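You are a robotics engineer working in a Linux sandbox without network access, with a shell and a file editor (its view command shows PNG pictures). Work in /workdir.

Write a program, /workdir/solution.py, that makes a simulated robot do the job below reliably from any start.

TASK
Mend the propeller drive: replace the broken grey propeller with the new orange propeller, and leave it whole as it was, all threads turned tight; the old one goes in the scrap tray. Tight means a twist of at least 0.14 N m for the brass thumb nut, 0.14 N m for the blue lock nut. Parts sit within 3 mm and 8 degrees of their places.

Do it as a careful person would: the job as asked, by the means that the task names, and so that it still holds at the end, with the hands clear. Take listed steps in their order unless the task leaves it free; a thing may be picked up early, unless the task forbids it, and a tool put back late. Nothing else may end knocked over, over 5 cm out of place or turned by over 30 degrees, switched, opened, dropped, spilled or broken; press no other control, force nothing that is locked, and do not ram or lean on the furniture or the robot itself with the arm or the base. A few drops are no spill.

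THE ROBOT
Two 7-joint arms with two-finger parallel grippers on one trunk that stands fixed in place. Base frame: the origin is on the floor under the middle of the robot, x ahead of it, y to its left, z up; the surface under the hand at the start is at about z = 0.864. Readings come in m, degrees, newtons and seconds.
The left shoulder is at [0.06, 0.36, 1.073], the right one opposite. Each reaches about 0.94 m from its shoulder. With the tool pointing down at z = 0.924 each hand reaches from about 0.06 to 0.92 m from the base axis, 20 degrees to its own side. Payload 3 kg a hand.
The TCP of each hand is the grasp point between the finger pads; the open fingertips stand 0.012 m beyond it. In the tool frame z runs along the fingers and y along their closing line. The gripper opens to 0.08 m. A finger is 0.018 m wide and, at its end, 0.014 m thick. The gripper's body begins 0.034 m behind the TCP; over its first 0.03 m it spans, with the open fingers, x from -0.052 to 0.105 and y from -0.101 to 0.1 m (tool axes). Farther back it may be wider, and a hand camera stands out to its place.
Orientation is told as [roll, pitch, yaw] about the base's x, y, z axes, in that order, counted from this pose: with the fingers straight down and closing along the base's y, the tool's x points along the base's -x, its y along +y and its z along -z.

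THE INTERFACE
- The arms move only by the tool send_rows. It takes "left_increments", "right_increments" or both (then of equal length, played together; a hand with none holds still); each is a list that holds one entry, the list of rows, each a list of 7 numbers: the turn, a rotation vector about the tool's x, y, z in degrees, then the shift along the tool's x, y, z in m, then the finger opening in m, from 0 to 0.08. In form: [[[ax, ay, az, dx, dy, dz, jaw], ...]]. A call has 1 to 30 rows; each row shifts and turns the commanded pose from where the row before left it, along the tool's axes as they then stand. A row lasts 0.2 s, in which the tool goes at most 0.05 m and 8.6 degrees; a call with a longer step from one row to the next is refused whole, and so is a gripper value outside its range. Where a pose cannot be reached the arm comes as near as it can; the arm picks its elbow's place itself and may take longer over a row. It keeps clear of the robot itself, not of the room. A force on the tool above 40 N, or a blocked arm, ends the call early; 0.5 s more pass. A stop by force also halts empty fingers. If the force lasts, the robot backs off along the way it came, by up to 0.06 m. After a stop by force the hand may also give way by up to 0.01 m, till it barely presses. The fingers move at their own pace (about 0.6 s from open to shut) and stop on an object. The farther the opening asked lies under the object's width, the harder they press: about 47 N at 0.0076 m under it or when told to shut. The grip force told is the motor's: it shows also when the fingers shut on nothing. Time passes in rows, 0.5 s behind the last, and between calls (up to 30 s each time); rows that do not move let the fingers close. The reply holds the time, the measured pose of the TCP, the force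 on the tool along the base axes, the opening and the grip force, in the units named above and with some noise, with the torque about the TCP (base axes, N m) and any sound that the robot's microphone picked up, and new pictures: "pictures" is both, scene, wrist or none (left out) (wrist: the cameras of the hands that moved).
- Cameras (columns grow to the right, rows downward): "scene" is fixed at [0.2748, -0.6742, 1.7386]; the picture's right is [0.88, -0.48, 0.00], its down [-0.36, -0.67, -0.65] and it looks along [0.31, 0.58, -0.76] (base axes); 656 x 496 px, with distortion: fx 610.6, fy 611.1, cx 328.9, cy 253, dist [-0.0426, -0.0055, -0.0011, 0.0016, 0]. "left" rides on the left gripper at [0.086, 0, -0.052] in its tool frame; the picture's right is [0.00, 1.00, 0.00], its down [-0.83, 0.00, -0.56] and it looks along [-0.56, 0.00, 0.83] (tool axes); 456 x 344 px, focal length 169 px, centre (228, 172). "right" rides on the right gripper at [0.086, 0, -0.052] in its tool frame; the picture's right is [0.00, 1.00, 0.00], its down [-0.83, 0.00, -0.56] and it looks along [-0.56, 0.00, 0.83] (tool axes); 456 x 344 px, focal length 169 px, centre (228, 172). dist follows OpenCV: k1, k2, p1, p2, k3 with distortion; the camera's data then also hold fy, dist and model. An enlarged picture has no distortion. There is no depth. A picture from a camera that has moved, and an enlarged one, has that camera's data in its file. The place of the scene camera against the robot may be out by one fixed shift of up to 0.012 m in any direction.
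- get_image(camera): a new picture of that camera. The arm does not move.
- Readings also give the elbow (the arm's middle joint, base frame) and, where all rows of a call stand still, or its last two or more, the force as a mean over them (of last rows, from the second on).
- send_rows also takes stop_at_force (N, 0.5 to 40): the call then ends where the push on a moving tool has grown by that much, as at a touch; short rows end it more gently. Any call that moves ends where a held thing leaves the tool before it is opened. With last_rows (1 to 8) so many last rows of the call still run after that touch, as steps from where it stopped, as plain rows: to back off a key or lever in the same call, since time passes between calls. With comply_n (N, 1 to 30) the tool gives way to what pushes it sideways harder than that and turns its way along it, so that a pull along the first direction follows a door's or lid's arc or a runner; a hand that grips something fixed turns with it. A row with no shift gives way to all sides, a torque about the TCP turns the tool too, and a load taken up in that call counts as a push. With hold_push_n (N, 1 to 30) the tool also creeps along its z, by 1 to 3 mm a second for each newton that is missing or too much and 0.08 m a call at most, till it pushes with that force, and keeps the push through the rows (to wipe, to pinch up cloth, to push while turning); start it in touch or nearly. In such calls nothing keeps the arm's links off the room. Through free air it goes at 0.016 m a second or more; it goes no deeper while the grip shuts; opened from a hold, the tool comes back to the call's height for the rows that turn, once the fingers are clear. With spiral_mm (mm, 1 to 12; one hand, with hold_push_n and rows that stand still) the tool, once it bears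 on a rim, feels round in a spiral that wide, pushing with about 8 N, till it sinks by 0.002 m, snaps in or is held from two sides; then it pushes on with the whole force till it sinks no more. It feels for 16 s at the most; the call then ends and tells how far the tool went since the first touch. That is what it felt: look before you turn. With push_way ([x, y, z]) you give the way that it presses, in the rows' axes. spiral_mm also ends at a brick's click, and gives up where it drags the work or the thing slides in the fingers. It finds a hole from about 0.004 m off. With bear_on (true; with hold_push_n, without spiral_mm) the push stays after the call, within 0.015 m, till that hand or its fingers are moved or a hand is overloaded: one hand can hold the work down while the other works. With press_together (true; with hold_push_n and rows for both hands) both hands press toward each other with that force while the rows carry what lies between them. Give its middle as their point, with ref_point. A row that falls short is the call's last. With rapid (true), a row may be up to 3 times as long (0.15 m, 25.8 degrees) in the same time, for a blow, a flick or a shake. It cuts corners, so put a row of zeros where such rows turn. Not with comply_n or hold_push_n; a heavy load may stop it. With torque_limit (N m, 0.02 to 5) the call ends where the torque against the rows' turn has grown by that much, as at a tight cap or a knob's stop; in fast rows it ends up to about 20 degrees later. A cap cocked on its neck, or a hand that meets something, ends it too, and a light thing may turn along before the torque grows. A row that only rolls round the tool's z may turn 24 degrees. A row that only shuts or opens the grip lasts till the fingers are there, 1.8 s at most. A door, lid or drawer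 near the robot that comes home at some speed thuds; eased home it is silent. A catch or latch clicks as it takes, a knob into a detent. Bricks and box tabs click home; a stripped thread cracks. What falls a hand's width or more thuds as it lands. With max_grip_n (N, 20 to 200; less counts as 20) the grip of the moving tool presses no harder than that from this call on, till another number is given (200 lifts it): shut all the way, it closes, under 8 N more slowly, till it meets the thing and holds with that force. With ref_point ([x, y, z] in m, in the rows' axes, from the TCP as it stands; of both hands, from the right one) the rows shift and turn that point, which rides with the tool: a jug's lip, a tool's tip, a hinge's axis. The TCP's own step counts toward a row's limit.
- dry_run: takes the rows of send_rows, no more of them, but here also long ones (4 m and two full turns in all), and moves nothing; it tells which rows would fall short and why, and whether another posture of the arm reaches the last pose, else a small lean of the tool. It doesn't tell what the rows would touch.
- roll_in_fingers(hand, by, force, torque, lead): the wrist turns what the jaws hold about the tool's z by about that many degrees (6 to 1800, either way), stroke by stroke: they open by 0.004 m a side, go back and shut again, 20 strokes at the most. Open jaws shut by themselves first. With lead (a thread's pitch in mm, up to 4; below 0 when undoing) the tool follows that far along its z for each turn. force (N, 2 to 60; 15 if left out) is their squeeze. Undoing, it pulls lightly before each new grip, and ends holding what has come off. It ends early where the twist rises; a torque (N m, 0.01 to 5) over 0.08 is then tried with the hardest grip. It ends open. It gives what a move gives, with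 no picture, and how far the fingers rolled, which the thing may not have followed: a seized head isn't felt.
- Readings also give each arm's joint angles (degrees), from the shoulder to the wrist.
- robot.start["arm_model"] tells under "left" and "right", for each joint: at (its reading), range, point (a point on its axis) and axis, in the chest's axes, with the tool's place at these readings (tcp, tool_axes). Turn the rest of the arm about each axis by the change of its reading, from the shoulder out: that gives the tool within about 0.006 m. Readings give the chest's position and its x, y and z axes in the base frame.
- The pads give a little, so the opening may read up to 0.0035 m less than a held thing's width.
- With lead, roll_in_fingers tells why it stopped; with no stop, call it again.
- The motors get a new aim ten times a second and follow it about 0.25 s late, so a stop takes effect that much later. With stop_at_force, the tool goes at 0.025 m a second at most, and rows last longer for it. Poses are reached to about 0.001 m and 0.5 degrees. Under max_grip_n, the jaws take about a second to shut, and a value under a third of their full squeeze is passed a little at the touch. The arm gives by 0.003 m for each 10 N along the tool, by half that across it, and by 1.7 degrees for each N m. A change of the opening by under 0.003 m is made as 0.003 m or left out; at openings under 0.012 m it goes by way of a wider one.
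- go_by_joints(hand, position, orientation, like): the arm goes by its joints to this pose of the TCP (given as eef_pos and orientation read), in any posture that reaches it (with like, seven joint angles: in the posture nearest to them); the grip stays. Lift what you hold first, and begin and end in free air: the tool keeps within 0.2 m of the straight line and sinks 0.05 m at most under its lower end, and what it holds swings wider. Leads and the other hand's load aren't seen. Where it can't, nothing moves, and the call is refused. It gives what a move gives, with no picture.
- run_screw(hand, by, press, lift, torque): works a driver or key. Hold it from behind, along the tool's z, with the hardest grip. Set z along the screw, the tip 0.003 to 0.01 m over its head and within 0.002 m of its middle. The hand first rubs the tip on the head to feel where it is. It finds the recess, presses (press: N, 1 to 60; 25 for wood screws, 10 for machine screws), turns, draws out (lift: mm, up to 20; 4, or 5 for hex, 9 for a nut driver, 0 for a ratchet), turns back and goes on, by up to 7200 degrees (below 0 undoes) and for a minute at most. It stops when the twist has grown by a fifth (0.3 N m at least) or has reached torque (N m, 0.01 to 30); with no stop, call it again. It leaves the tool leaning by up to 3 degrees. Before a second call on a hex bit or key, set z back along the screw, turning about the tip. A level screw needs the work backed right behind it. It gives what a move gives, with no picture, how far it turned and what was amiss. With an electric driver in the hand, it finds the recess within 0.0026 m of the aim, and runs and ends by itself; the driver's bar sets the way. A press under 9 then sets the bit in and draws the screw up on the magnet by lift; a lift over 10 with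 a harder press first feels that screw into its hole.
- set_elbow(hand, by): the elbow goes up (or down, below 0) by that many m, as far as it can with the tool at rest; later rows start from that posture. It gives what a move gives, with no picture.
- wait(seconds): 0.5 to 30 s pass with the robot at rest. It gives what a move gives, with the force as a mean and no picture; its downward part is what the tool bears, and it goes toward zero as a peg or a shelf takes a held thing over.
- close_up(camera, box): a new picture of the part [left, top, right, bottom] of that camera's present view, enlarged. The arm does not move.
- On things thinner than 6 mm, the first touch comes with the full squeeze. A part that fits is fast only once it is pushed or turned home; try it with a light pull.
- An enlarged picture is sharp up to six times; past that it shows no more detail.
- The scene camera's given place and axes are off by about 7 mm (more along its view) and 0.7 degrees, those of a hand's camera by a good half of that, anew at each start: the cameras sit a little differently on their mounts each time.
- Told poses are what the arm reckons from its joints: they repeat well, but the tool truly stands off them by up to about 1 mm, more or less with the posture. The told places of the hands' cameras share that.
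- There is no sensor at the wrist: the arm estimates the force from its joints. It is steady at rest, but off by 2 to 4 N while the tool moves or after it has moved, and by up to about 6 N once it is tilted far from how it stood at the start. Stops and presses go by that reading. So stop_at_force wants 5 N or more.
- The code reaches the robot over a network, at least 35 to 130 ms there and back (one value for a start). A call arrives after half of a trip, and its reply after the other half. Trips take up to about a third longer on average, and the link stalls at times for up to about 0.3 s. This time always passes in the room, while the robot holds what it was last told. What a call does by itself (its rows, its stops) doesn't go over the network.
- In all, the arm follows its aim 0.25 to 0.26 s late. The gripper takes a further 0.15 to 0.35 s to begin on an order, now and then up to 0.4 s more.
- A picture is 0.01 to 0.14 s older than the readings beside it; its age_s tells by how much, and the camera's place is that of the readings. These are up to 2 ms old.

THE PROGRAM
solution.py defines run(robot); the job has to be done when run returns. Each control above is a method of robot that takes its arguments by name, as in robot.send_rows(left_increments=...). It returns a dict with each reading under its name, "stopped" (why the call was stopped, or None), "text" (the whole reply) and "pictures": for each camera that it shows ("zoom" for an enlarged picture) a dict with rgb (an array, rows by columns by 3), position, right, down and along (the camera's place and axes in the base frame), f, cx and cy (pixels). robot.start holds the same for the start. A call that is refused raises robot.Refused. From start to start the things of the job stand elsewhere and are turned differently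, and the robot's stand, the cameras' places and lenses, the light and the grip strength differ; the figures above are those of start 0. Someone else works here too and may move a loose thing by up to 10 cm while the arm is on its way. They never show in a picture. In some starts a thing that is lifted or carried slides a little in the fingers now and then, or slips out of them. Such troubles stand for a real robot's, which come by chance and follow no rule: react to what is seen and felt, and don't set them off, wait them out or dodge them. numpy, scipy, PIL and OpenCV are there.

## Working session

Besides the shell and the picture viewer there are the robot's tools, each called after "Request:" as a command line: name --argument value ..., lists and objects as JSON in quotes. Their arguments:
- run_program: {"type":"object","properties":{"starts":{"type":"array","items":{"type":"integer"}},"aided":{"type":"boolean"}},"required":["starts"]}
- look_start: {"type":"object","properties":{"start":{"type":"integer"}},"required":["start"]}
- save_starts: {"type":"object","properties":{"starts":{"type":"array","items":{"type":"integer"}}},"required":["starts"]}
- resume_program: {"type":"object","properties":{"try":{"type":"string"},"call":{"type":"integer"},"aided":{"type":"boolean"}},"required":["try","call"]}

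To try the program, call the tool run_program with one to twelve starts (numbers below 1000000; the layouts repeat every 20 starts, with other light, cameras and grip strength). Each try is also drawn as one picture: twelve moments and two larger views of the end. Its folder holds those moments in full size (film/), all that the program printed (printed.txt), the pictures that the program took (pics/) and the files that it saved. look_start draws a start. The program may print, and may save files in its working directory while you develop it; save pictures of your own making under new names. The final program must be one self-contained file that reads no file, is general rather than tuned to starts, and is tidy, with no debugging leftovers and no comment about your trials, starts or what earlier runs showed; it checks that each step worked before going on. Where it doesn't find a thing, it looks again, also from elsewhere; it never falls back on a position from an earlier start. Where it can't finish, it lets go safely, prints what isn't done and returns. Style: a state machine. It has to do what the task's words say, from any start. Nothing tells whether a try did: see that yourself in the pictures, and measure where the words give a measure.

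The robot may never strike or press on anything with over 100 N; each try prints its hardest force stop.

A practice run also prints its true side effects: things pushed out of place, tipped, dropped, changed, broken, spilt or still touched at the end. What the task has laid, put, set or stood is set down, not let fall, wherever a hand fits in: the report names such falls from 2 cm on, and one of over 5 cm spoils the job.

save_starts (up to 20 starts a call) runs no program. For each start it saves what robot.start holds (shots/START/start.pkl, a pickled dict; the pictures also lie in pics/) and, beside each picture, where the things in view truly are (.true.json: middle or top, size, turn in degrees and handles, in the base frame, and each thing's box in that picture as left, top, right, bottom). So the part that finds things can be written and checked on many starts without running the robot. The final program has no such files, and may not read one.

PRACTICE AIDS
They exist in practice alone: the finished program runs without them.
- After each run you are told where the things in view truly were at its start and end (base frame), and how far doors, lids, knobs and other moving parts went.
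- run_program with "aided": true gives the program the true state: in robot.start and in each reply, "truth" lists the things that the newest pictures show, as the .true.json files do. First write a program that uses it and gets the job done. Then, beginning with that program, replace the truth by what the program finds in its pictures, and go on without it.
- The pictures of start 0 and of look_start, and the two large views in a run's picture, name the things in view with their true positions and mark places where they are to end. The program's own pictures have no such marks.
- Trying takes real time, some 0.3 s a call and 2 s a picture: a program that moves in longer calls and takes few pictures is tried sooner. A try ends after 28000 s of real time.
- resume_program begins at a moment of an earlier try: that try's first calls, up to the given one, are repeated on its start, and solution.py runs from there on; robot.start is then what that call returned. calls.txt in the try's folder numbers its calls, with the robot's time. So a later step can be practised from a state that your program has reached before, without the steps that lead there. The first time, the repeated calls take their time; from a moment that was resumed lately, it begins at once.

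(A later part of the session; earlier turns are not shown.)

```bash
cd /workdir && grep -n "STATE\|SETBACK" runs/016_start3/log.txt | head -40; awk '/STATE next_step old/,0' runs/016_start3/log.txt | cut -c1-330 | head -120
```

```text
1:STATE survey None call 0
16:STATE measure None call 4
37:STATE next_step None call 19
38:STATE take_off spinner cone call 19
51:STATE park spinner cone call 27
64:STATE next_step spinner cone call 34
65:STATE take_off blue lock nut call 34
128:STATE park blue lock nut call 95
142:STATE next_step blue lock nut call 103
143:STATE take_off brass thumb nut call 103
197:STATE park brass thumb nut call 155
211:STATE next_step brass thumb nut call 163
212:STATE take_off washer call 163
226:STATE park washer call 175
241:STATE next_step washer call 184
242:STATE take_off old propeller call 184
258:STATE scrap old propeller call 196
299:STATE next_step old propeller call 216
314:STATE pick_up new propeller call 230
332:SETBACK the hand met something on its way to the new propeller
333:STATE recover new propeller call 244
344:STATE pick_up new propeller call 252
377:STATE mount new propeller call 277
389:STATE seat new propeller call 283
402:SETBACK the fingers missed the new propeller
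403:STATE recover new propeller call 291
428:SETBACK the new propeller is nowhere in sight
429:STATE recover new propeller call 309
455:SETBACK the new propeller is nowhere in sight
456:STATE recover new propeller call 328
482:SETBACK the new propeller is nowhere in sight
483:STATE recover new propeller call 347
509:SETBACK the new propeller is nowhere in sight
510:STATE recover new propeller call 366
536:SETBACK the new propeller is nowhere in sight
537:STATE give_up new propeller call 385
538:STATE clear new propeller call 385
STATE next_step old propeller call 216
  #217 t347 send l n6 p[0.6465, 0.3436, 1.102] o[0.0, 0.1, -90.7] F[0.7, 1.9, -1.3] w0.0425 g0 J-89  
  #218 t349 send l n4 p[0.6473, 0.3436, 1.1023] o[0.0, -0.1, 0.3] F[1.6, 1.8, 0.5] w0.0425 g0 J2  
  #219 t350 send l n5 p[0.5004, 0.3396, 1.225] o[0.0, -0.2, -0.2] F[1.7, 2.1, 0.6] w0.0425 g0 J3  
  #220 t352 send r n4 p[0.5006, -0.3397, 1.2245] o[-0.2, 0.2, 90.7] F[-0.5, -0.3, -0.4] w0.0800 g0 J-83  
  #221 t355 send r n11 p[0.6758, 0.0196, 1.082] o[0.0, 0.3, 90.1] F[-2.2, -2.3, 0.0] w0.0800 g0 J-59  
  #222 t356 send r n3 p[0.6764, 0.0191, 1.028] o[0.0, 0.3, 90.2] F[-0.5, -1.5, -0.5] w0.0218 g0 J-59  
  #223 t357 send r n1 p[0.6764, 0.0191, 1.028] o[0.0, 0.3, 90.2] F[-0.5, -1.5, -0.5] w0.0218 g0 J-59  
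  #224 t358 send r n2 p[0.6766, 0.0192, 1.0151] o[0.0, 0.3, 90.2] F[-0.4, -1.3, 1.0] w0.0218 g0 J-59  
  #225 t360 send r n1 p[0.6755, 0.0192, 1.0143] o[0.1, 0.3, 90.2] F[-5.3, -3.3, 1.3] w0.0074 g32 J-59 {'max_grip_n': 30} 
  #226 t361 send r n1 p[0.6755, 0.0192, 1.0143] o[0.1, 0.3, 90.2] F[-0.5, -1.8, 0.6] w0.0215 g0 J-59  
  #227 t362 send r n4 p[0.6765, 0.0191, 1.0144] o[0.1, 0.1, -0.6] F[-0.3, -1.7, -1.1] w0.0215 g0 J27  
  #228 t363 send r n1 p[0.6749, 0.0191, 1.015] o[0.0, 0.1, 0.0] F[0.7, -0.8, -2.2] w0.0215 g0 J27  
  #229 t364 send r n1 p[0.675, 0.0204, 1.0148] o[0.1, 0.1, 0.0] F[1.4, 2.8, -2.5] w0.0074 g34 J27 {'max_grip_n': 30} 
  #230 t366 send r n1 p[0.6749, 0.0189, 1.0149] o[0.1, 0.1, 0.0] F[-0.6, 1.3, -3.4] w0.0226 g0 J27  
STATE pick_up new propeller call 230
  #231 t367 send r n3 p[0.6747, 0.0188, 1.0809] o[0.0, 0.1, 0.0] F[-0.1, -1.9, -1.3] w0.0226 g0 J27  
  #232 t368 send r n4 p[0.6752, 0.0187, 1.081] o[0.0, 0.3, 90.8] F[-0.4, -2.5, -3.3] w0.0445 g0 J-60  
  #233 t370 send r n8 p[0.6295, -0.2807, 1.0824] o[-0.1, 0.1, 90.3] F[0.3, -0.5, 0.4] w0.0445 g0 J-83  
  #234 t372 send r n4 p[0.6296, -0.2806, 1.081] o[-0.1, 0.1, -0.2] F[-0.8, -2.5, -1.5] w0.0445 g0 J8  
  #235 t373 send r n2 p[0.6298, -0.281, 1.0141] o[-0.1, 0.1, 0.0] F[-0.7, -1.1, -1.1] w0.0445 g0 J6  
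  #236 close_up right p020_pick_up_new
     LOCATE NEW_SHAPE [ 0.633  -0.281   0.8824] ang 89.9 col 0.82 edge 0.65
  #237 t377 send r n8 p[0.6298, -0.2809, 1.0137] o[-0.1, -0.2, -179.5] F[-0.8, -1.0, -0.6] w0.0445 g0 J-173  
  #238 t378 send r n1 p[0.6297, -0.2806, 1.0133] o[0.0, -0.1, -179.8] F[-0.4, -0.7, -0.6] w0.0445 g0 J-173  
  #239 close_up right p021_pick_up_new
     LOCATE NEW_SHAPE [ 0.6307 -0.2808  0.8824] ang 89.9 col 0.51 edge 0.62
  #240 t380 send r n4 p[0.6292, -0.2806, 1.0134] o[0.0, 0.0, 89.4] F[0.1, -1.3, -0.4] w0.0445 g0 J-82  
  #241 t381 send r n2 p[0.6318, -0.2808, 0.987] o[0.0, 0.0, 90.0] F[-2.2, -3.4, 0.3] w0.0445 g0 J-84  
  #242 close_up right p022_pick_up_new
     LOCATE NEW_SHAPE [ 0.632  -0.2796  0.8824] ang 89.9 col 0.77 edge 0.60
  #243 t383 send r n1 p[0.6312, -0.2811, 0.9871] o[-4.8, 0.0, 90.0] F[-1.2, -3.4, -0.8] w0.0485 g0 J-82  
  #244 t386 send r n18 p[0.6316, -0.281, 0.9229] o[-4.7, 0.1, 90.0] F[0.0, 1.3, -1.0] w0.0485 g0 J-83 {'stop_at_force': 5} ['stopped in row 15 (right hand): TOUCH']
SETBACK the hand met something on its way to the new propeller
STATE recover new propeller call 244
  #245 t387 send r n1 p[0.6317, -0.281, 0.9229] o[-4.7, 0.1, 90.0] F[0.0, 1.3, -1.0] w0.0445 g0 J-83  
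  #246 t390 send r n8 p[0.6318, -0.281, 1.0825] o[-0.1, 0.1, 90.0] F[-0.6, -0.2, -2.1] w0.0445 g0 J-82  
  #247 t391 send r n3 p[0.6315, -0.2809, 1.134] o[-0.1, 0.1, 90.0] F[-1.9, -1.3, -3.4] w0.0445 g0 J-82  
  #248 t392 send r n4 p[0.632, -0.2809, 1.1349] o[-0.1, 0.0, -0.3] F[-2.3, -0.6, -1.1] w0.0800 g0 J8  
  #249 t393 send r n2 p[0.5921, -0.2807, 1.1343] o[-0.1, -0.2, 0.2] F[-2.8, -1.9, -0.6] w0.0800 g0 J9  
  #250 get_image right p023_recover_new
     LOCATE NEW_SHAPE [ 0.6393 -0.2818  0.864 ] ang 90.2 col 0.64 edge 0.38
  #251 t396 send r n5 p[0.5417, -0.4408, 1.1349] o[-0.1, -0.1, 0.2] F[0.2, -1.1, 1.3] w0.0800 g0 J-7  
  #252 get_image right p024_recover_new
     LOCATE NEW_SHAPE [ 0.6426 -0.2716  0.864 ] ang 89.5 col 0.57 edge 0.46
STATE pick_up new propeller call 252
  #253 t398 send r n4 p[0.5419, -0.4411, 1.1349] o[0.1, 0.1, 89.8] F[-1.3, -3.4, 0.0] w0.0450 g0 J-94  
  #254 t400 send r n6 p[0.6433, -0.2711, 1.0819] o[0.2, 0.2, 89.5] F[0.3, -2.0, 0.1] w0.0450 g0 J-82  
  #255 t402 send r n4 p[0.6432, -0.2713, 1.0825] o[-0.2, 0.3, -0.3] F[0.3, -1.7, -0.5] w0.0450 g0 J7  
  #256 t403 send r n3 p[0.6429, -0.2719, 0.9943] o[-0.1, 0.2, 0.1] F[-2.1, -2.4, -1.1] w0.0450 g0 J4  
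  #257 close_up right p025_pick_up_new
     LOCATE NEW_SHAPE [ 0.637  -0.2817  0.8756] ang 90.0 col 0.58 edge 0.52
  #258 t406 send r n8 p[0.6432, -0.2721, 0.9941] o[-0.1, -0.1, -179.6] F[-1.6, -0.5, -1.1] w0.0450 g0 J-172  
  #259 t407 send r n1 p[0.6432, -0.2719, 0.9943] o[-0.1, -0.1, 179.9] F[-2.1, -0.4, -1.5] w0.0450 g0 J-172  
  #260 close_up right p026_pick_up_new
     LOCATE NEW_SHAPE [ 0.6328 -0.2808  0.8863] ang 90.2 col 0.50 edge 0.60
  #261 t410 send r n4 p[0.6431, -0.2714, 0.9947] o[0.1, -0.1, 89.7] F[-3.0, -1.4, -1.5] w0.0450 g0 J-84  
  #262 t411 send r n1 p[0.6357, -0.2811, 0.9859] o[0.1, -0.1, 90.2] F[-1.3, 0.7, 1.1] w0.0450 g0 J-85  
  #263 close_up right p027_pick_up_new
     LOCATE NEW_SHAPE [ 0.632  -0.2785  0.8809] ang 89.9 col 0.77 edge 0.59
  #264 t412 send r n2 p[0.6352, -0.2812, 1.0113] o[0.1, -0.1, 90.1] F[0.2, -1.7, -1.7] w0.0450 g0 J-84  
  #265 t414 send r n4 p[0.6355, -0.2813, 1.0116] o[-0.1, 0.1, -0.4] F[-0.8, -0.8, 0.3] w0.0450 g0 J6  
  #266 t414 send r n1 p[0.6322, -0.2785, 1.011] o[-0.1, 0.2, 0.1] F[-1.2, -1.3, -0.3] w0.0450 g0 J6  
  #267 close_up right p028_pick_up_new
     LOCATE NEW_SHAPE [ 0.6316 -0.2811  0.8859] ang 90.0 col 0.83 edge 0.66
  #268 t418 send r n8 p[0.6327, -0.2788, 1.0112] o[0.1, 0.3, -179.5] F[-0.1, -1.5, -0.1] w0.0450 g0 J-174  
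  #269 t419 send r n1 p[0.6326, -0.2787, 1.0112] o[0.1, 0.2, 180.0] F[-0.1, -1.8, -0.4] w0.0450 g0 J-173  
  #270 close_up right p029_pick_up_new
     LOCATE NEW_SHAPE [ 0.629  -0.281   0.8794] ang 89.8 col 0.55 edge 0.61
  #271 t422 send r n4 p[0.632, -0.2786, 1.0111] o[0.1, 0.0, 89.2] F[-1.9, -2.2, -3.3] w0.0450 g0 J-83  
  #272 t423 send r n1 p[0.6305, -0.2817, 0.9885] o[0.1, 0.0, 89.7] F[-2.1, -1.3, 0.2] w0.0450 g0 J-84  
  #273 close_up right p030_pick_up_new
     LOCATE NEW_SHAPE [ 0.632  -0.2797  0.8826] ang 89.8 col 0.74 edge 0.61
  #274 t425 send r n1 p[0.63, -0.2811, 0.9883] o[-4.8, 0.0, 89.7] F[-0.7, -2.0, 0.6] w0.0480 g0 J-83  
  #275 t429 send r n18 p[0.6301, -0.281, 0.8979] o[-4.8, 0.0, 89.7] F[-1.6, 0.0, 1.0] w0.0480 g0 J-86 {'stop_at_force': 5} 
  #276 t430 send r n1 p[0.6302, -0.2809, 0.8979] o[-4.8, 0.0, 89.7] F[-1.6, 0.0, 1.0] w0.0289 g40 J-86 {'max_grip_n': 200} 
  #277 t431 send r n4 p[0.63, -0.2811, 0.9223] o[-4.8, 0.0, 89.7] F[-1.6, 0.2, -4.7] w0.0289 g40 J-85  
        TRUE new [0.63, -0.28, 0.914] -90.0 0
STATE mount new propeller call 277
  #278 t433 send r n7 p[0.6299, -0.281, 1.0812] o[-3.6, 0.0, 89.7] F[0.5, -3.1, -1.3] w0.0289 g40 J-82  
        TRUE new [0.63, -0.28, 1.073] -90.0 1
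  #279 t436 send r n8 p[0.6763, 0.0203, 1.0815] o[-3.6, 0.0, 89.6] F[-0.2, -4.2, -0.3] w0.0289 g40 J-59  
        TRUE new [0.677, 0.021, 1.073] -90.0 1
  #280 t437 send r n2 p[0.6752, 0.0205, 1.0489] o[-3.6, -0.1, 89.7] F[0.2, -1.4, 1.3] w0.0289 g40 J-59  
        TRUE new [0.675, 0.022, 1.041] -90.0 1
  #281 t439 send r n21 p[0.6753, 0.0211, 1.0317] o[-3.8, -0.2, 89.7] F[-0.4, -0.1, 0.2] w0.0287 g40 J-58 {'stop_at_force': 6} ['stopped in row 9 (right hand): TOUCH']
        TRUE new [0.675, 0.022, 1.024] -90.0 1
  #282 t440 send r n1 p[0.6753, 0.0211, 1.0316] o[-3.5, 0.1, 89.7] F[-0.3, -0.4, 0.2] w0.0437 g0 J-58  
        TRUE new [0.677, 0.023, 1.02] -87.0 36
  #283 t442 send r n3 p[0.6757, 0.0205, 1.0522] o[-3.5, 0.1, 89.7] F[-0.6, -1.2, 0.4] w0.0437 g0 J-58  
STATE seat new propeller call 283
  #284 t443 send r n1 p[0.6757, 0.0206, 1.0522] o[0.0, -0.1, 89.7] F[-0.6, -2.1, 1.0] w0.0157 g0 J-60  
  #285 t444 send r n1 p[0.6757, 0.0206, 1.0523] o[0.0, -0.1, 89.7] F[-0.5, -2.1, 1.0] w0.0157 g0 J-60  
  #286 t446 send r n30 p[0.6755, 0.021, 1.0458] o[0.1, -0.1, 89.7] F[-1.4, -1.8, 1.8] w0.0157 g0 J-60 {'stop_at_force': 5} ['stopped in row 6 (right hand): TOUCH']
        TRUE new [0.677, 0.023, 1.02] -89.0 35
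     TOP new propeller 1.0338 seated None shaft [0.6755 0.0204 0.976 ]
  #287 t447 send r n1 p[0.6752, 0.0206, 1.0481] o[0.0, -0.1, 89.7] F[-0.3, -2.4, -0.5] w0.0437 g0 J-60  
        TRUE new [0.677, 0.023, 1.02] -88.0 35
  #288 t448 send r n1 p[0.6752, 0.0206, 1.048] o[0.0, -0.1, 89.7] F[-0.4, -2.3, -0.4] w0.0437 g0 J-60  
  #289 t449 send r n2 p[0.6754, 0.0208, 1.0369] o[0.1, -0.1, 89.7] F[-0.4, -2.7, 1.5] w0.0437 g0 J-60  
  #290 t451 send r n1 p[0.6758, 0.0204, 1.037] o[0.2, 0.0, 89.9] F[-0.8, -0.8, -0.1] w0.0000 g31 J-60 {'max_grip_n': 200} 
        TRUE new [0.758, 0.011, 0.87] -97.0 0
  #291 t452 send r n1 p[0.6758, 0.0203, 1.0369] o[0.2, 0.0, 89.9] F[-0.8, -0.8, -0.2] w0.0442 g0 J-60  
SETBACK the fingers missed the new propeller
STATE recover new propeller call 291
  #292 t453 send r n1 p[0.6758, 0.0203, 1.037] o[0.2, 0.0, 89.9] F[-0.7, -0.8, -0.2] w0.0442 g0 J-60  
  #293 t454 send r n3 p[0.6751, 0.0204, 1.0819] o[0.2, 0.0, 89.9] F[-1.0, -1.8, -1.6] w0.0442 g0 J-59  
  #294 t455 send r n1 p[0.6752, 0.0203, 1.0817] o[0.2, 0.0, 89.9] F[-0.6, -1.5, -1.2] w0.0162 g0 J-59  
  #295 t456 send r n1 p[0.6752, 0.0203, 1.0817] o[0.2, 0.0, 89.9] F[-0.7, -1.7, -1.1] w0.0162 g0 J-59  
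  #296 t463 send r n30 p[0.6754, 0.0209, 1.0216] o[0.2, 0.0, 89.9] F[-2.3, -1.1, -0.6] w0.0162 g0 J-59 {'stop_at_force': 5} 
  #297 t466 send r n15 p[0.676, 0.0204, 0.9917] o[0.2, 0.0, 89.9] F[-2.0, -1.8, -0.6] w0.0162 g0 J-59 {'stop_at_force': 5} 
     TOP new propeller 0.9797 seated None shaft [0.6755 0.0204 0.976 ]
  #298 t468 send r n6 p[0.6754, 0.0206, 1.1326] o[0.2, 0.0, 89.9] F[-0.9, -0.4, -3.4] w0.0162 g0 J-59  
  #299 t469 send r n4 p[0.6755, 0.0203, 1.1321] o[0.1, 0.0, -0.4] F[-1.3, -0.7, -0.6] w0.0797 g0 J28  
  #300 t470 send r n2 p[0.6361, 0.02, 1.1322] o[0.1, -0.1, 0.1] F[2.1, -1.0, 0.0] w0.0797 g0 J29  
  #301 get_image right p031_recover_new
     LOCATE NEW_SHAPE [0.7643 0.0078 0.864 ] ang 81.3 col 0.24 edge 0.24
  #302 t473 send r n5 p[0.5851, -0.1392, 1.1324] o[0.2, -0.2, 0.1] F[0.3, 0.3, -0.3] w0.0797 g0 J22  
  #303 get_image right p032_recover_new
     LOCATE NEW_SHAPE [0.7626 0.0077 0.864 ] ang 82.4 col 0.30 edge 0.19
```

View /workdir/runs/016_start3/film.png

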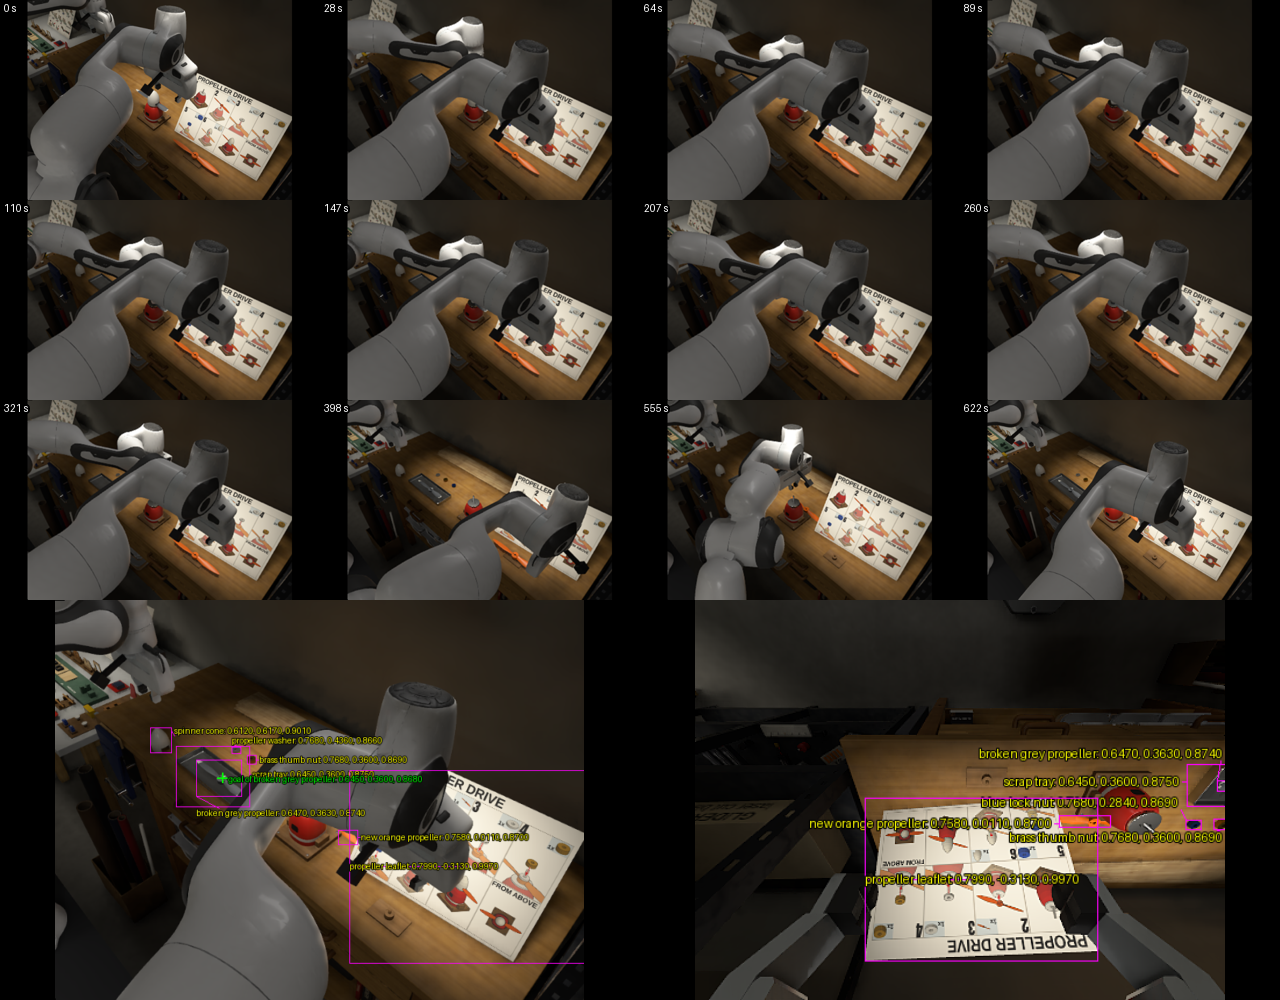

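```bash
cd /workdir && cat build.sh && wc -l src/* && cat src/a_vision.py
```

```text
#!/bin/bash
cd /workdir
cat src/a_vision.py src/b_arm.py src/c_job.py > final.py
if [ "$1" = final ]; then cp final.py solution.py; else cat final.py src/z_dev.py $2 > solution.py; fi
python3 -m py_compile solution.py && wc -l solution.py
  277 src/a_vision.py
  170 src/b_arm.py
  538 src/c_job.py
   66 src/z_dev.py
 1051 total
"""Replace the broken propeller of the propeller drive.

The hand on the tray's side takes off the spinner cone, the blue lock nut, the brass thumb nut and
the washer, stands them on the bench and lays the old propeller in the tray. The hand nearer to the
new propeller sets that on the shaft. Then the parts go back on in the reverse order.

Things are found by matching their shapes in the pictures of the hand cameras. Heights and the
exact line of the shaft are felt with the fingers. Lengths are in metres, angles in degrees.
"""
from collections import namedtuple
from enum import Enum, auto

import cv2
import numpy as np
from scipy.spatial.transform import Rotation

BENCH = 0.864           # height of the bench top
PLATE = BENCH + 0.112   # height of the drive's backplate, until it has been felt
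STAND = BENCH + 0.020   # height at which the new propeller rests on its stand
UP = np.array([0.0, 0.0, 1.0])


# ---------------------------------------------------------------------------------------- seeing

def heading(angle):
    """Horizontal unit vector(s) at this angle from the base's x axis."""
    a = np.radians(angle)
    return np.stack([np.cos(a), np.sin(a), np.zeros_like(a)], -1)


def at(place, height):
    return np.array([place[0], place[1], height], float)


def wrap(angle, period=360):
    return (angle + period / 2) % period - period / 2


def circle(radius, height, count, x=0.0):
    return radius * heading(np.linspace(0, 360, count + 1)) + [x, 0, height]


def segments(*lines):
    return np.concatenate([np.stack([line[:-1], line[1:]], 1) for line in lines])


def polyline(corners, pieces):
    corners = np.array(corners, float)
    steps = np.linspace(0, len(corners) - 1, pieces + 1)
    return np.stack([np.interp(steps, np.arange(len(corners)), c) for c in corners.T], -1)


def mean_of_seen(samples):
    """Mean of each row, without the samples outside the picture; not a number if most are."""
    seen = np.isfinite(samples).sum(1)
    return np.where(seen > 0.35 * samples.shape[1], np.nansum(samples, 1) / np.maximum(seen, 1), np.nan)


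class View:
    """One picture, held as colour ratios (which ignore shadows) and as thin directed edges."""

    def __init__(self, picture, shift=0.0):
        self.origin = np.array(picture['position']) + shift
        self.axes = np.array([picture['right'], picture['down'], picture['along']])
        self.focal = picture['f']
        self.middle = np.array([picture['cx'], picture['cy']]) - 0.5
        smooth = cv2.GaussianBlur(picture['rgb'].astype(np.float32), (0, 0), 1.0)
        red, green, blue = cv2.split(np.log(smooth + 3))
        self.tint = np.dstack([green - red, blue - red])
        self.edges = self.thin_edges(np.log(smooth + 8))
        self.blurred = {}

    @staticmethod
    def thin_edges(image):
        """Edge pixels as vectors of twice the gradient's angle, so that polarity drops out."""
        dx, dy = (cv2.Sobel(image, cv2.CV_32F, *order, ksize=5) for order in ((1, 0), (0, 1)))
        double = np.dstack([(dx * dx - dy * dy).sum(2), 2 * (dx * dy).sum(2)])
        power = np.linalg.norm(double, axis=2)
        angle = 0.5 * np.arctan2(double[..., 1], double[..., 0])
        v, u = np.indices(power.shape, dtype=np.float32)
        ridge = np.ones(power.shape, bool)
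        for side in (-1, 1):
            ridge &= power >= cv2.remap(power, u + side * np.cos(angle), v + side * np.sin(angle),
                                        cv2.INTER_LINEAR)
        return double * (ridge / (power + 8 * np.median(power) + 2))[..., None]

    def pixels(self, points):
        local = (points - self.origin) @ self.axes.T
        return self.middle + self.focal * local[..., :2] / np.maximum(local[..., 2:], 0.01)

    def sample(self, layer, pixels, blur):
        """Values of a layer at pixels (rows x columns x 2); not a number outside the picture."""
        blur = round(float(np.clip(blur, 1, 12)) * 2) / 2
        if (layer, blur) not in self.blurred:
            gain = blur * np.sqrt(2 * np.pi) if layer == 'edges' else 1
            self.blurred[layer, blur] = cv2.GaussianBlur(getattr(self, layer), (0, 0), blur) * float(gain)
        return cv2.remap(self.blurred[layer, blur], pixels.astype(np.float32), None,
                         cv2.INTER_LINEAR, borderValue=(np.nan, np.nan))

    def scale(self, point):
        """Pixels per metre at this point."""
        return self.focal / max((point - self.origin) @ self.axes[2], 0.05)


class Shape:
    """A thing's look in its own frame: points on it and around it, their colour contrast, its edges.

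    `outline` gives the edges for a camera at a given place in that frame.
    """

    def __init__(self, face, around, contrast, outline, step, turn_step=0):
        self.face, self.around = np.array(face, float), np.array(around, float)
        self.contrast = np.array(contrast)
        self.outline, self.step, self.turn_step = outline, step, turn_step

    @staticmethod
    def place(points, poses):
        """Own points in the base frame, for each pose (x, y, z, angle)."""
        along, across = heading(poses[:, 3])[:, None], heading(poses[:, 3] + 90)[:, None]
        return (poses[:, None, :3] + points[:, :1] * along + points[:, 1:2] * across
                + points[:, 2:] * UP)

    def colour_match(self, view, poses, blur):
        """About 1 where the points on the thing have its colour and those around it have not."""
        face, around = (view.sample('tint', view.pixels(self.place(points, poses)), blur)
                        for points in (self.face, self.around))
        wood = np.clip(mean_of_seen(around), *WOOD)[:, None]
        size = np.linalg.norm(self.contrast)

        def share(tints):
            found = (tints - wood) / size
            along = found @ self.contrast / size
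            aside = np.linalg.norm(found - along[..., None] * self.contrast / size, axis=2)
            match = np.minimum(along, 0.9 + 0.1 * along) - aside - np.maximum(along - 1.8, 0)
            return mean_of_seen(np.maximum(match, 0))

        return np.nan_to_num(share(face) - share(around))

    def edge_match(self, view, poses, blur):
        middle = poses.mean(0)
        camera = Rotation.from_euler('z', -middle[3], degrees=True).apply(view.origin - middle[:3])
        edges = self.outline(camera)
        start, end = (view.pixels(self.place(edges[:, i], poses)) for i in (0, 1))
        angle = 2 * np.arctan2(end[..., 1] - start[..., 1], end[..., 0] - start[..., 0])
        found = np.nan_to_num(view.sample('edges', (start + end) / 2, blur))
        return -(found[..., 0] * np.cos(angle) + found[..., 1] * np.sin(angle)).mean(1)


WOOD = (-0.45, -1.25), (-0.25, -0.75)   # the bench's range of log(green / red), log(blue / red)
GREY, RED, ORANGE = (0.25, 0.7), (-0.9, -0.5), (-0.35, -0.6)   # colours as against the bench
BRASS, BLUE = (-0.05, -0.75), (0.8, 1.9)
BORE = 0.0043
CONE_HEIGHTS = np.array([0, 0.016, 0.032, 0.044, 0.054, 0.064, 0.071, 0.074])
CONE_RADII = np.array([0.029, 0.029, 0.0275, 0.024, 0.020, 0.014, 0.007, 0.0])
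BLADE = np.array([(0.016, 0.0062, 0.004), (0.035, 0.0088, 0.0045), (0.057, 0.0122, 0.004),
                  (0.076, 0.012, 0.0032), (0.095, 0.0105, 0.0022), (0.115, 0.007, 0.001)])


def ring_shape(radius, height, contrast):
    edges = segments(circle(radius, height, 36), circle(BORE, height, 16))
    return Shape(circle(0.68 * radius, height, 10)[1:], circle(radius + 0.012, height / 2, 14)[1:],
                 contrast, lambda camera: edges, step=0.003)


def cone_outline(camera):
    """The cone's silhouette: the hull of its surface as the camera sees it."""
    heights = np.linspace(0, CONE_HEIGHTS[-1], 26)
    surface = np.concatenate([circle(r, h, 72)[1:] for r, h in
                              zip(np.interp(heights, CONE_HEIGHTS, CONE_RADII), heights)])
    shadow = (surface[:, :2] - camera[:2]) * camera[2] / (camera[2] - surface[:, 2:])
    hull = cv2.convexHull((1000 * shadow).astype(np.float32), returnPoints=False)[:, 0]
    return segments(surface[np.append(hull, hull[0])])


def slot_outline(camera):
    """The rim of that slot in the cone's skirt which faces the camera."""
    side = 0 if camera[0] > 0 else 180
    rim = polyline([(-28.5, 0), (-27, 0.017), (27, 0.017), (28.5, 0)], 36)
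    return segments(CONE_RADII[0] * heading(side + rim[:, 0]) + rim[:, 1:] * UP)


def blade_edges(first, last):
    edge = polyline(BLADE[first:last + 1], 4 * (last - first))
    return [edge * [end, end * side, side] + 0.006 * UP for end in (-1, 1) for side in (-1, 1)]


def propeller_shape(contrast, span, edges, step):
    spots = [end * r for end in (-1, 1) for r in np.linspace(*span, 5)]
    return Shape([(x, 0, 0.006) for x in spots], [(x, y, 0.006) for x in spots for y in (-0.026, 0.026)],
                 contrast, lambda camera: edges, step, turn_step=np.degrees(step / span[1]))


def rectangle(x, y, height, pieces):
    corners = [(x, y, height), (-x, y, height), (-x, -y, height), (x, -y, height), (x, y, height)]
    return polyline(corners, pieces)


HUB_EDGES = [circle(0.0147, 0.012, 32), circle(BORE, 0.012, 16),
             circle(0.0022, 0.012, 8, -0.0095), circle(0.0022, 0.012, 8, 0.0095)]
CONE_SHAPE = Shape(np.concatenate([circle(0.016, h, 6)[1:] for h in (0.02, 0.04)]),
                   circle(0.052, 0.03, 16)[1:], GREY, cone_outline, step=0.006)
DRIVE_SHAPE = Shape(np.concatenate([circle(0.04, h, 12)[4:9] for h in (-0.04, -0.025)]),
                    circle(0.085, -0.04, 16)[1:], RED, cone_outline, step=0.008)
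SLOT_SHAPE = Shape([], [], GREY, slot_outline, step=0)
TIP_SHAPE = Shape([], [], GREY, lambda camera: segments(*blade_edges(4, 5)[2:]), step=0)
OLD_SHAPE = propeller_shape(GREY, (0.04, 0.075), segments(*blade_edges(1, 3)), step=0.006)
NEW_SHAPE = propeller_shape(ORANGE, (0.02, 0.105), segments(*blade_edges(0, 5), *HUB_EDGES), step=0.007)
TRAY_SHAPE = Shape(rectangle(0.13, 0.036, 0.012, 16)[1:], rectangle(0.18, 0.08, 0.012, 24)[1:], GREY,
                   lambda camera: segments(rectangle(0.145, 0.05, 0.02, 64)), step=0.012, turn_step=6)

Found = namedtuple('Found', 'place angle colour edges')


def grid(*axes):
    return np.stack(np.meshgrid(*axes, indexing='ij'), -1).reshape(-1, len(axes))


def locate(views, shape, centre, reach, angle=None, free_depth=False):
    """Best match of a shape whose foot is within reach (x, y) of centre: by colour, then by edges.

    With free_depth its size in the first view tells how far away it is, rather than its height.
    """
    def colour_match(poses, step):
        return np.mean([shape.colour_match(view, poses, min(0.4 * step * view.scale(centre), 3))
                        for view in views], 0)

    def edge_match(poses, step):
        return np.mean([shape.edge_match(view, poses, 0.8 * step * view.scale(poses[0, :3]))
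                        for view in views], 0)

    spans = [c + np.arange(-r, r + 1e-6, shape.step) for c, r in zip(centre, reach)]
    angles = np.arange(0, 180, shape.turn_step or 180) if angle is None else [angle]
    poses = grid(*spans, [centre[2]], angles)
    scores = np.concatenate([colour_match(chunk, shape.step)
                             for chunk in np.array_split(poses, len(poses) // 20000 + 1)])
    near = np.arange(-3, 4.0)
    matches = []
    for _ in range(4):
        pose = poses[np.argmax(scores)]
        scores[np.linalg.norm(poses[:, :2] - pose[:2], axis=1) < 4 * shape.step] = -9
        moves = grid(near * shape.step, near * shape.step, [0], np.unique(near * shape.turn_step))
        if free_depth:
            ray = np.append(pose[:3] + shape.face.mean(0) - views[0].origin, 0)
            moves = np.concatenate([moves + 0.08 * k * ray for k in near])
        for share in (0.5, 0.25, 0.12, 0.06, 0.03):
            trials, step = pose + share * moves, share * shape.step
            pose = trials[np.argmax(edge_match(trials, step) + 0.3 * colour_match(trials, step))]
        step = 0.2 * shape.step
        matches.append(Found(pose[:3], pose[3], colour_match(pose[None], step)[0],
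                             edge_match(pose[None], step)[0]))
    return max(matches, key=lambda match: match.colour + 2 * match.edges)


def slot_angle(view, place):
    """Direction of the cone's slots, and how clearly one was seen."""
    toward = np.degrees(np.arctan2(*(view.origin - place)[1::-1]))
    poses = grid(*place[:, None], toward + np.arange(-50, 50.1, 0.5))
    scores = SLOT_SHAPE.edge_match(view, poses, 0.0006 * view.scale(place))
    return poses[np.argmax(scores), 3], scores.max()


def whole_blade(views, found):
    """Direction of the old propeller's unbroken blade."""
    poses = grid(*found.place[:, None], [found.angle, found.angle + 180])
    scores = sum(TIP_SHAPE.edge_match(view, poses, 0.0015 * view.scale(found.place)) for view in views)
    return poses[np.argmax(scores), 3]


def bare_bench(view):
    """Places on the bench, and how far each is from anything that is not bare wood."""
    cell = 0.004
    xs, ys = np.arange(0.4, 1.0, cell), np.arange(-0.9, 0.9, cell)
    places = grid(xs, ys, [BENCH])
    tints = view.sample('tint', view.pixels(places.reshape(len(xs), len(ys), 3)), 1.5)
    wood = np.all(np.abs(tints - np.clip(tints, *WOOD)) < (0.14, 0.22), axis=2)
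    wood = cv2.medianBlur(wood.astype(np.uint8), 3)
    return places, cell * cv2.distanceTransform(wood, cv2.DIST_L2, 5).ravel()
```

```bash
cd /workdir && cat src/b_arm.py && cat src/z_dev.py
```

```text
# ---------------------------------------------------------------------------------------- moving

FINGERS_DOWN = np.diag([-1.0, 1.0, -1.0])
FINGERTIPS = 0.012   # how far they stand beyond the TCP
PALM = 0.034         # how far it lies behind the TCP
WIDE_OPEN = 0.08
STROKE = 288         # the turn that the wrist gives a nut in one grip


class Setback(Exception):
    """A step did not work out."""


class Slipped(Setback):
    """The held part has left the fingers."""


def tool_axes(yaw, lean=0.0):
    """Fingers down and turned by yaw; with lean the hand tips toward the robot about its x axis."""
    tip = -lean * np.sin(np.radians(yaw))
    return Rotation.from_euler('ZX', [yaw, tip], degrees=True).as_matrix() @ FINGERS_DOWN


def shift_row(jaw, advance=0.0):
    return [[0, 0, 0, 0, 0, advance, jaw]]


def roll_rows(jaw, turn, advance=0.0, step=24):
    """Rows that roll the tool clockwise, as seen from above, while it goes down by advance."""
    count = max(1, int(np.ceil(abs(turn) / step - 1e-9)))
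    return [[0, 0, turn / count, 0, 0, advance / count, jaw]] * count


class Arm:
    """One arm with its hand and camera. Rows build on the commanded pose, which is kept as the aim."""

    def __init__(self, robot, side):
        self.robot, self.side, self.reply = robot, side, robot.start
        self.sign = 1 if side == 'left' else -1
        self.shoulder = np.add(robot.start['chest position'], robot.start['arm_model'][side]['point'][0])
        self.load = None    # the part in the fingers
        self.shaft = None   # where this arm reckons the drive's shaft to stand
        self.lean = 0.0
        self.aim_as_measured()
        lens = robot.start['pictures'][side]
        self.lens_place = self.axes.T @ (lens['position'] - self.position)
        self.lens_axes = np.array([lens['right'], lens['down'], lens['along']]) @ self.axes
        self.lens_size, self.focal = np.array(lens['rgb'].shape[1::-1]), lens['f']
        self.lens_shift = np.zeros(3)   # how far the camera truly is from its told place, in tool axes

    def read(self, name):
        return self.reply[f'{self.side}_{name}']

    @property
    def position(self):
        return np.array(self.read('eef_pos'))

    @property
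    def axes(self):
        return Rotation.from_euler('xyz', self.read('orientation'), degrees=True).as_matrix() @ FINGERS_DOWN

    def bearing(self, place):
        return np.degrees(np.arctan2(*(place - self.shoulder)[1::-1]))

    def middle_yaw(self, place):
        """The yaw at which the wrist is in the middle of its range when the hand is at this place."""
        return self.bearing(place) - 45 * self.sign

    def yaw_along(self, angle, place):
        """The yaw along a line at this angle that suits the wrist best."""
        best = self.middle_yaw(place) - 20 * self.sign
        return best + wrap(angle - best, 180)

    def aim_as_measured(self):
        self.aim, self.aim_axes, self.arrivals = self.position, self.axes, 1
        wrist = self.bearing(self.aim) + self.sign * self.read('joint angles')[6]
        self.yaw = wrist + wrap(self.read('orientation')[2] - wrist)
        self.jaw = 0.0 if self.read('grasp_force') > 5 else min(self.read('width'), WIDE_OPEN)

    def send(self, rows, **options):
        """Play rows; tells whether a touch that was asked for ended them."""
        rows = np.array(rows, float)
        self.reply = self.robot.send_rows(**{self.side + '_increments': [rows.tolist()]}, **options)
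        for row in rows:
            self.aim = self.aim + self.aim_axes @ row[3:6]
            self.aim_axes = self.aim_axes @ Rotation.from_rotvec(row[:3], degrees=True).as_matrix()
        self.yaw, self.jaw = self.yaw - rows[:, 2].sum(), rows[-1, 6]
        stopped = self.reply['stopped'] or ''
        touched = 'as much as was asked' in stopped
        if touched:
            self.aim[2] = self.position[2]
        elif stopped or 'hold_push_n' in options:
            self.aim_as_measured()
        if self.load and ('left the tool' in stopped or self.read('width') < self.load.widths[0]):
            raise Slipped(f'the {self.load.name} slipped out of the fingers')
        if stopped and not touched and 'spiral_mm' not in options:
            raise Setback(f'the {self.side} arm was stopped: {stopped}')
        return touched

    def go(self, position, yaw=None, jaw=None, step=0.04, **options):
        """Move in a straight line; tells whether a touch that was asked for ended the move."""
        jaw = self.jaw if jaw is None else jaw
        if yaw is not None and abs(yaw - self.yaw) > 20:
            self.turn_to(yaw, jaw)
        yaw = self.yaw if yaw is None else yaw
        while True:
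            way = position - self.aim
            turn = Rotation.from_matrix(self.aim_axes.T @ tool_axes(yaw, self.lean)).as_rotvec(degrees=True)
            count = int(max(1, np.ceil(np.linalg.norm(way) / step), np.ceil(np.linalg.norm(turn) / 8)))
            rows = [[*turn / count, *Rotation.from_rotvec(-i * turn / count, degrees=True).apply(
                self.aim_axes.T @ way / count), jaw] for i in range(min(count, 30))]
            touched = self.send(rows, **options)
            if touched or count <= 30:
                self.yaw = yaw
                return touched

    def turn_to(self, yaw, jaw=None):
        self.send(roll_rows(self.jaw if jaw is None else jaw, self.yaw - yaw))

    def arrive(self, position, yaw=None, jaw=None, step=0.04):
        """Move through free air; the pose that is reached refines the reckoning of the aim."""
        self.go(position, yaw, jaw, step)
        miss = self.position - self.aim
        if np.linalg.norm(miss) > 0.006:
            self.aim_as_measured()
            raise Setback(f'the {self.side} arm does not reach {np.round(position, 3)}')
        self.arrivals += 1
        share = max(1 / self.arrivals, 0.15)
        self.aim = self.aim + share * miss
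        twist = Rotation.from_matrix(self.aim_axes.T @ self.axes).as_rotvec()
        self.aim_axes = self.aim_axes @ Rotation.from_rotvec(share * twist).as_matrix()

    def travel(self, place, height, yaw=None, jaw=None):
        """Go up to this height if need be, then over to the place."""
        if self.aim[2] < height - 0.005:
            self.go(at(self.aim, height), step=0.025)
        self.arrive(at(place, height), yaw, jaw)

    def feel_down(self, lowest, step=0.002, force=5):
        """Lower the hand gently; tells whether it touched something on the way."""
        return self.go(at(self.aim, lowest), step=step, stop_at_force=force)

    def squeeze(self, force=200):
        self.send(shift_row(0), max_grip_n=force)
        return self.read('width')

    def grip(self, part):
        width = self.squeeze()
        if not part.widths[0] < width < part.widths[1]:
            self.release(part.opening)
            raise Setback(f'the fingers missed the {part.name}')
        self.load = part

    def release(self, opening):
        self.load = None
        self.send(shift_row(opening))

    def look(self, point=None, radius=None):
        """A view from the hand's camera, enlarged to this radius about a point if that is given."""
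        if point is None:
            picture = self.robot.get_image(camera=self.side)['pictures'][self.side]
        else:
            local = self.lens_axes @ (self.axes.T @ (point - self.position) - self.lens_place)
            half = self.lens_size * np.clip(radius * self.focal / local[2] / self.lens_size[1], 1 / 12, 1 / 2)
            middle = np.clip(self.lens_size / 2 + self.focal * local[:2] / local[2], half, self.lens_size - half)
            box = [int(round(edge)) for edge in (*(middle - half), *(middle + half))]
            picture = self.robot.close_up(camera=self.side, box=box)['pictures']['zoom']
        return View(picture, self.axes @ self.lens_shift)


# ---- development harness
import pickle, sys, traceback
DEV = dict(save=True)
_log = open('log.txt', 'w')
def log(*a):
    print(*a, file=_log); _log.flush()
def _things(r):
    t = r.get('truth')
    if isinstance(t, dict): t = t.get('things', t)
    return t or []
SHORT = {'new orange propeller': 'new', 'spinner cone': 'cone', 'broken grey propeller': 'old', 'blue lock nut': 'blue', 'brass thumb nut': 'brass', 'propeller washer': 'washer', 'scrap tray': 'tray', 'propeller leaflet': 'leaf'}
class Spy:
    def __init__(s, robot):
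        s._r = robot; s.n = 0; s.known = {}; s.pics = 0; s.state = ''
    def __getattr__(s, name):
        f = getattr(s._r, name)
        if name in ('start', 'Refused'): return f
        def call(**kw):
            s.n += 1
            r = f(**kw)
            h = kw.get('hand') or kw.get('camera') or ('left' if 'left_increments' in kw else 'right')
            if name in ('get_image', 'close_up'):
                s.pics += 1; p = list(r['pictures'].values())[0]; nm = 'p%03d_%s' % (s.pics, s.state)
                if DEV['save']: pickle.dump({'pic': p, 'truth': r.get('truth')}, open(nm + '.pkl', 'wb'))
                log('  #%d %s %s %s' % (s.n, name, h, nm))
            else:
                rows = kw.get(h + '_increments'); o = {k: v for k, v in kw.items() if 'increments' not in k}
                extra = [x for x in r['text'].split('\n') if not x.startswith(('t:', 'left_', 'right_', 'chest', 'left joints allow', 'right joints allow'))]
                extra = [x.replace('; the commanded pose now lies on the row\'s line, as far along as the tool got', '').replace('the force on the tool changed by as much as was asked', 'TOUCH') for x in extra]
                log('  #%d t%.0f %s %s n%d p%s o%s F%s w%.4f g%.0f J%.0f %s %s' % (s.n, r['t'], name[:4], h[0], len(rows[0]) if rows else 0, r[h + '_eef_pos'], r[h + '_orientation'], r[h + '_contact_force'], r[h + '_width'], r[h + '_grasp_force'], r[h + '_joint angles'][6], o or '', extra or ''))
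            for a in _things(r):
                k = SHORT.get(a['name'])
                if k and 'centre' in a:
                    v = (a['centre'], a.get('yaw'), a.get('tilt'))
                    if s.known.get(k) != v: s.known[k] = v; log('        TRUE', k, *v)
            return r
        return call
_locate, _slot = locate, slot_angle
def locate(views, shape, centre, reach, *a, **k):
    m = _locate(views, shape, centre, reach, *a, **k)
    name = [n for n, v in globals().items() if v is shape and n.endswith('SHAPE')] or ['ring%s' % (shape.contrast,)]
    log('     LOCATE', name[0], np.round(m.place, 4), 'ang %.1f col %.2f edge %.2f' % (m.angle, m.colour, m.edges))
    return m
def slot_angle(*a):
    r = _slot(*a); log('     SLOT %.1f %.2f' % r); return r
def _wrap_state(name):
    f = getattr(Job, name)
    def g(self):
        self.robot.state = name + ('_' + self.part.name.split()[0] if self.part else '')
        log('STATE', name, self.part and self.part.name, 'call', self.robot.n)
        try: return f(self)
        except Setback as e: log('SETBACK', e); raise
    setattr(Job, name, g)
for _s in State:
    if _s is not State.DONE: _wrap_state(_s.name.lower())
_feel_top = Job.feel_top
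def _ft(self):
    z = _feel_top(self); log('     TOP %s %.4f seated %s shaft %s' % (self.part.name, z, self.part.seated_top, np.round(self.arm.shaft, 4))); return z
Job.feel_top = _ft
def run(robot):
    spy = Spy(robot); job = Job(spy)
    try: job.run()
    except Exception: log(traceback.format_exc()); raise
    log('lens', [np.round(a.lens_shift * 1000, 1) for a in job.arms])
```

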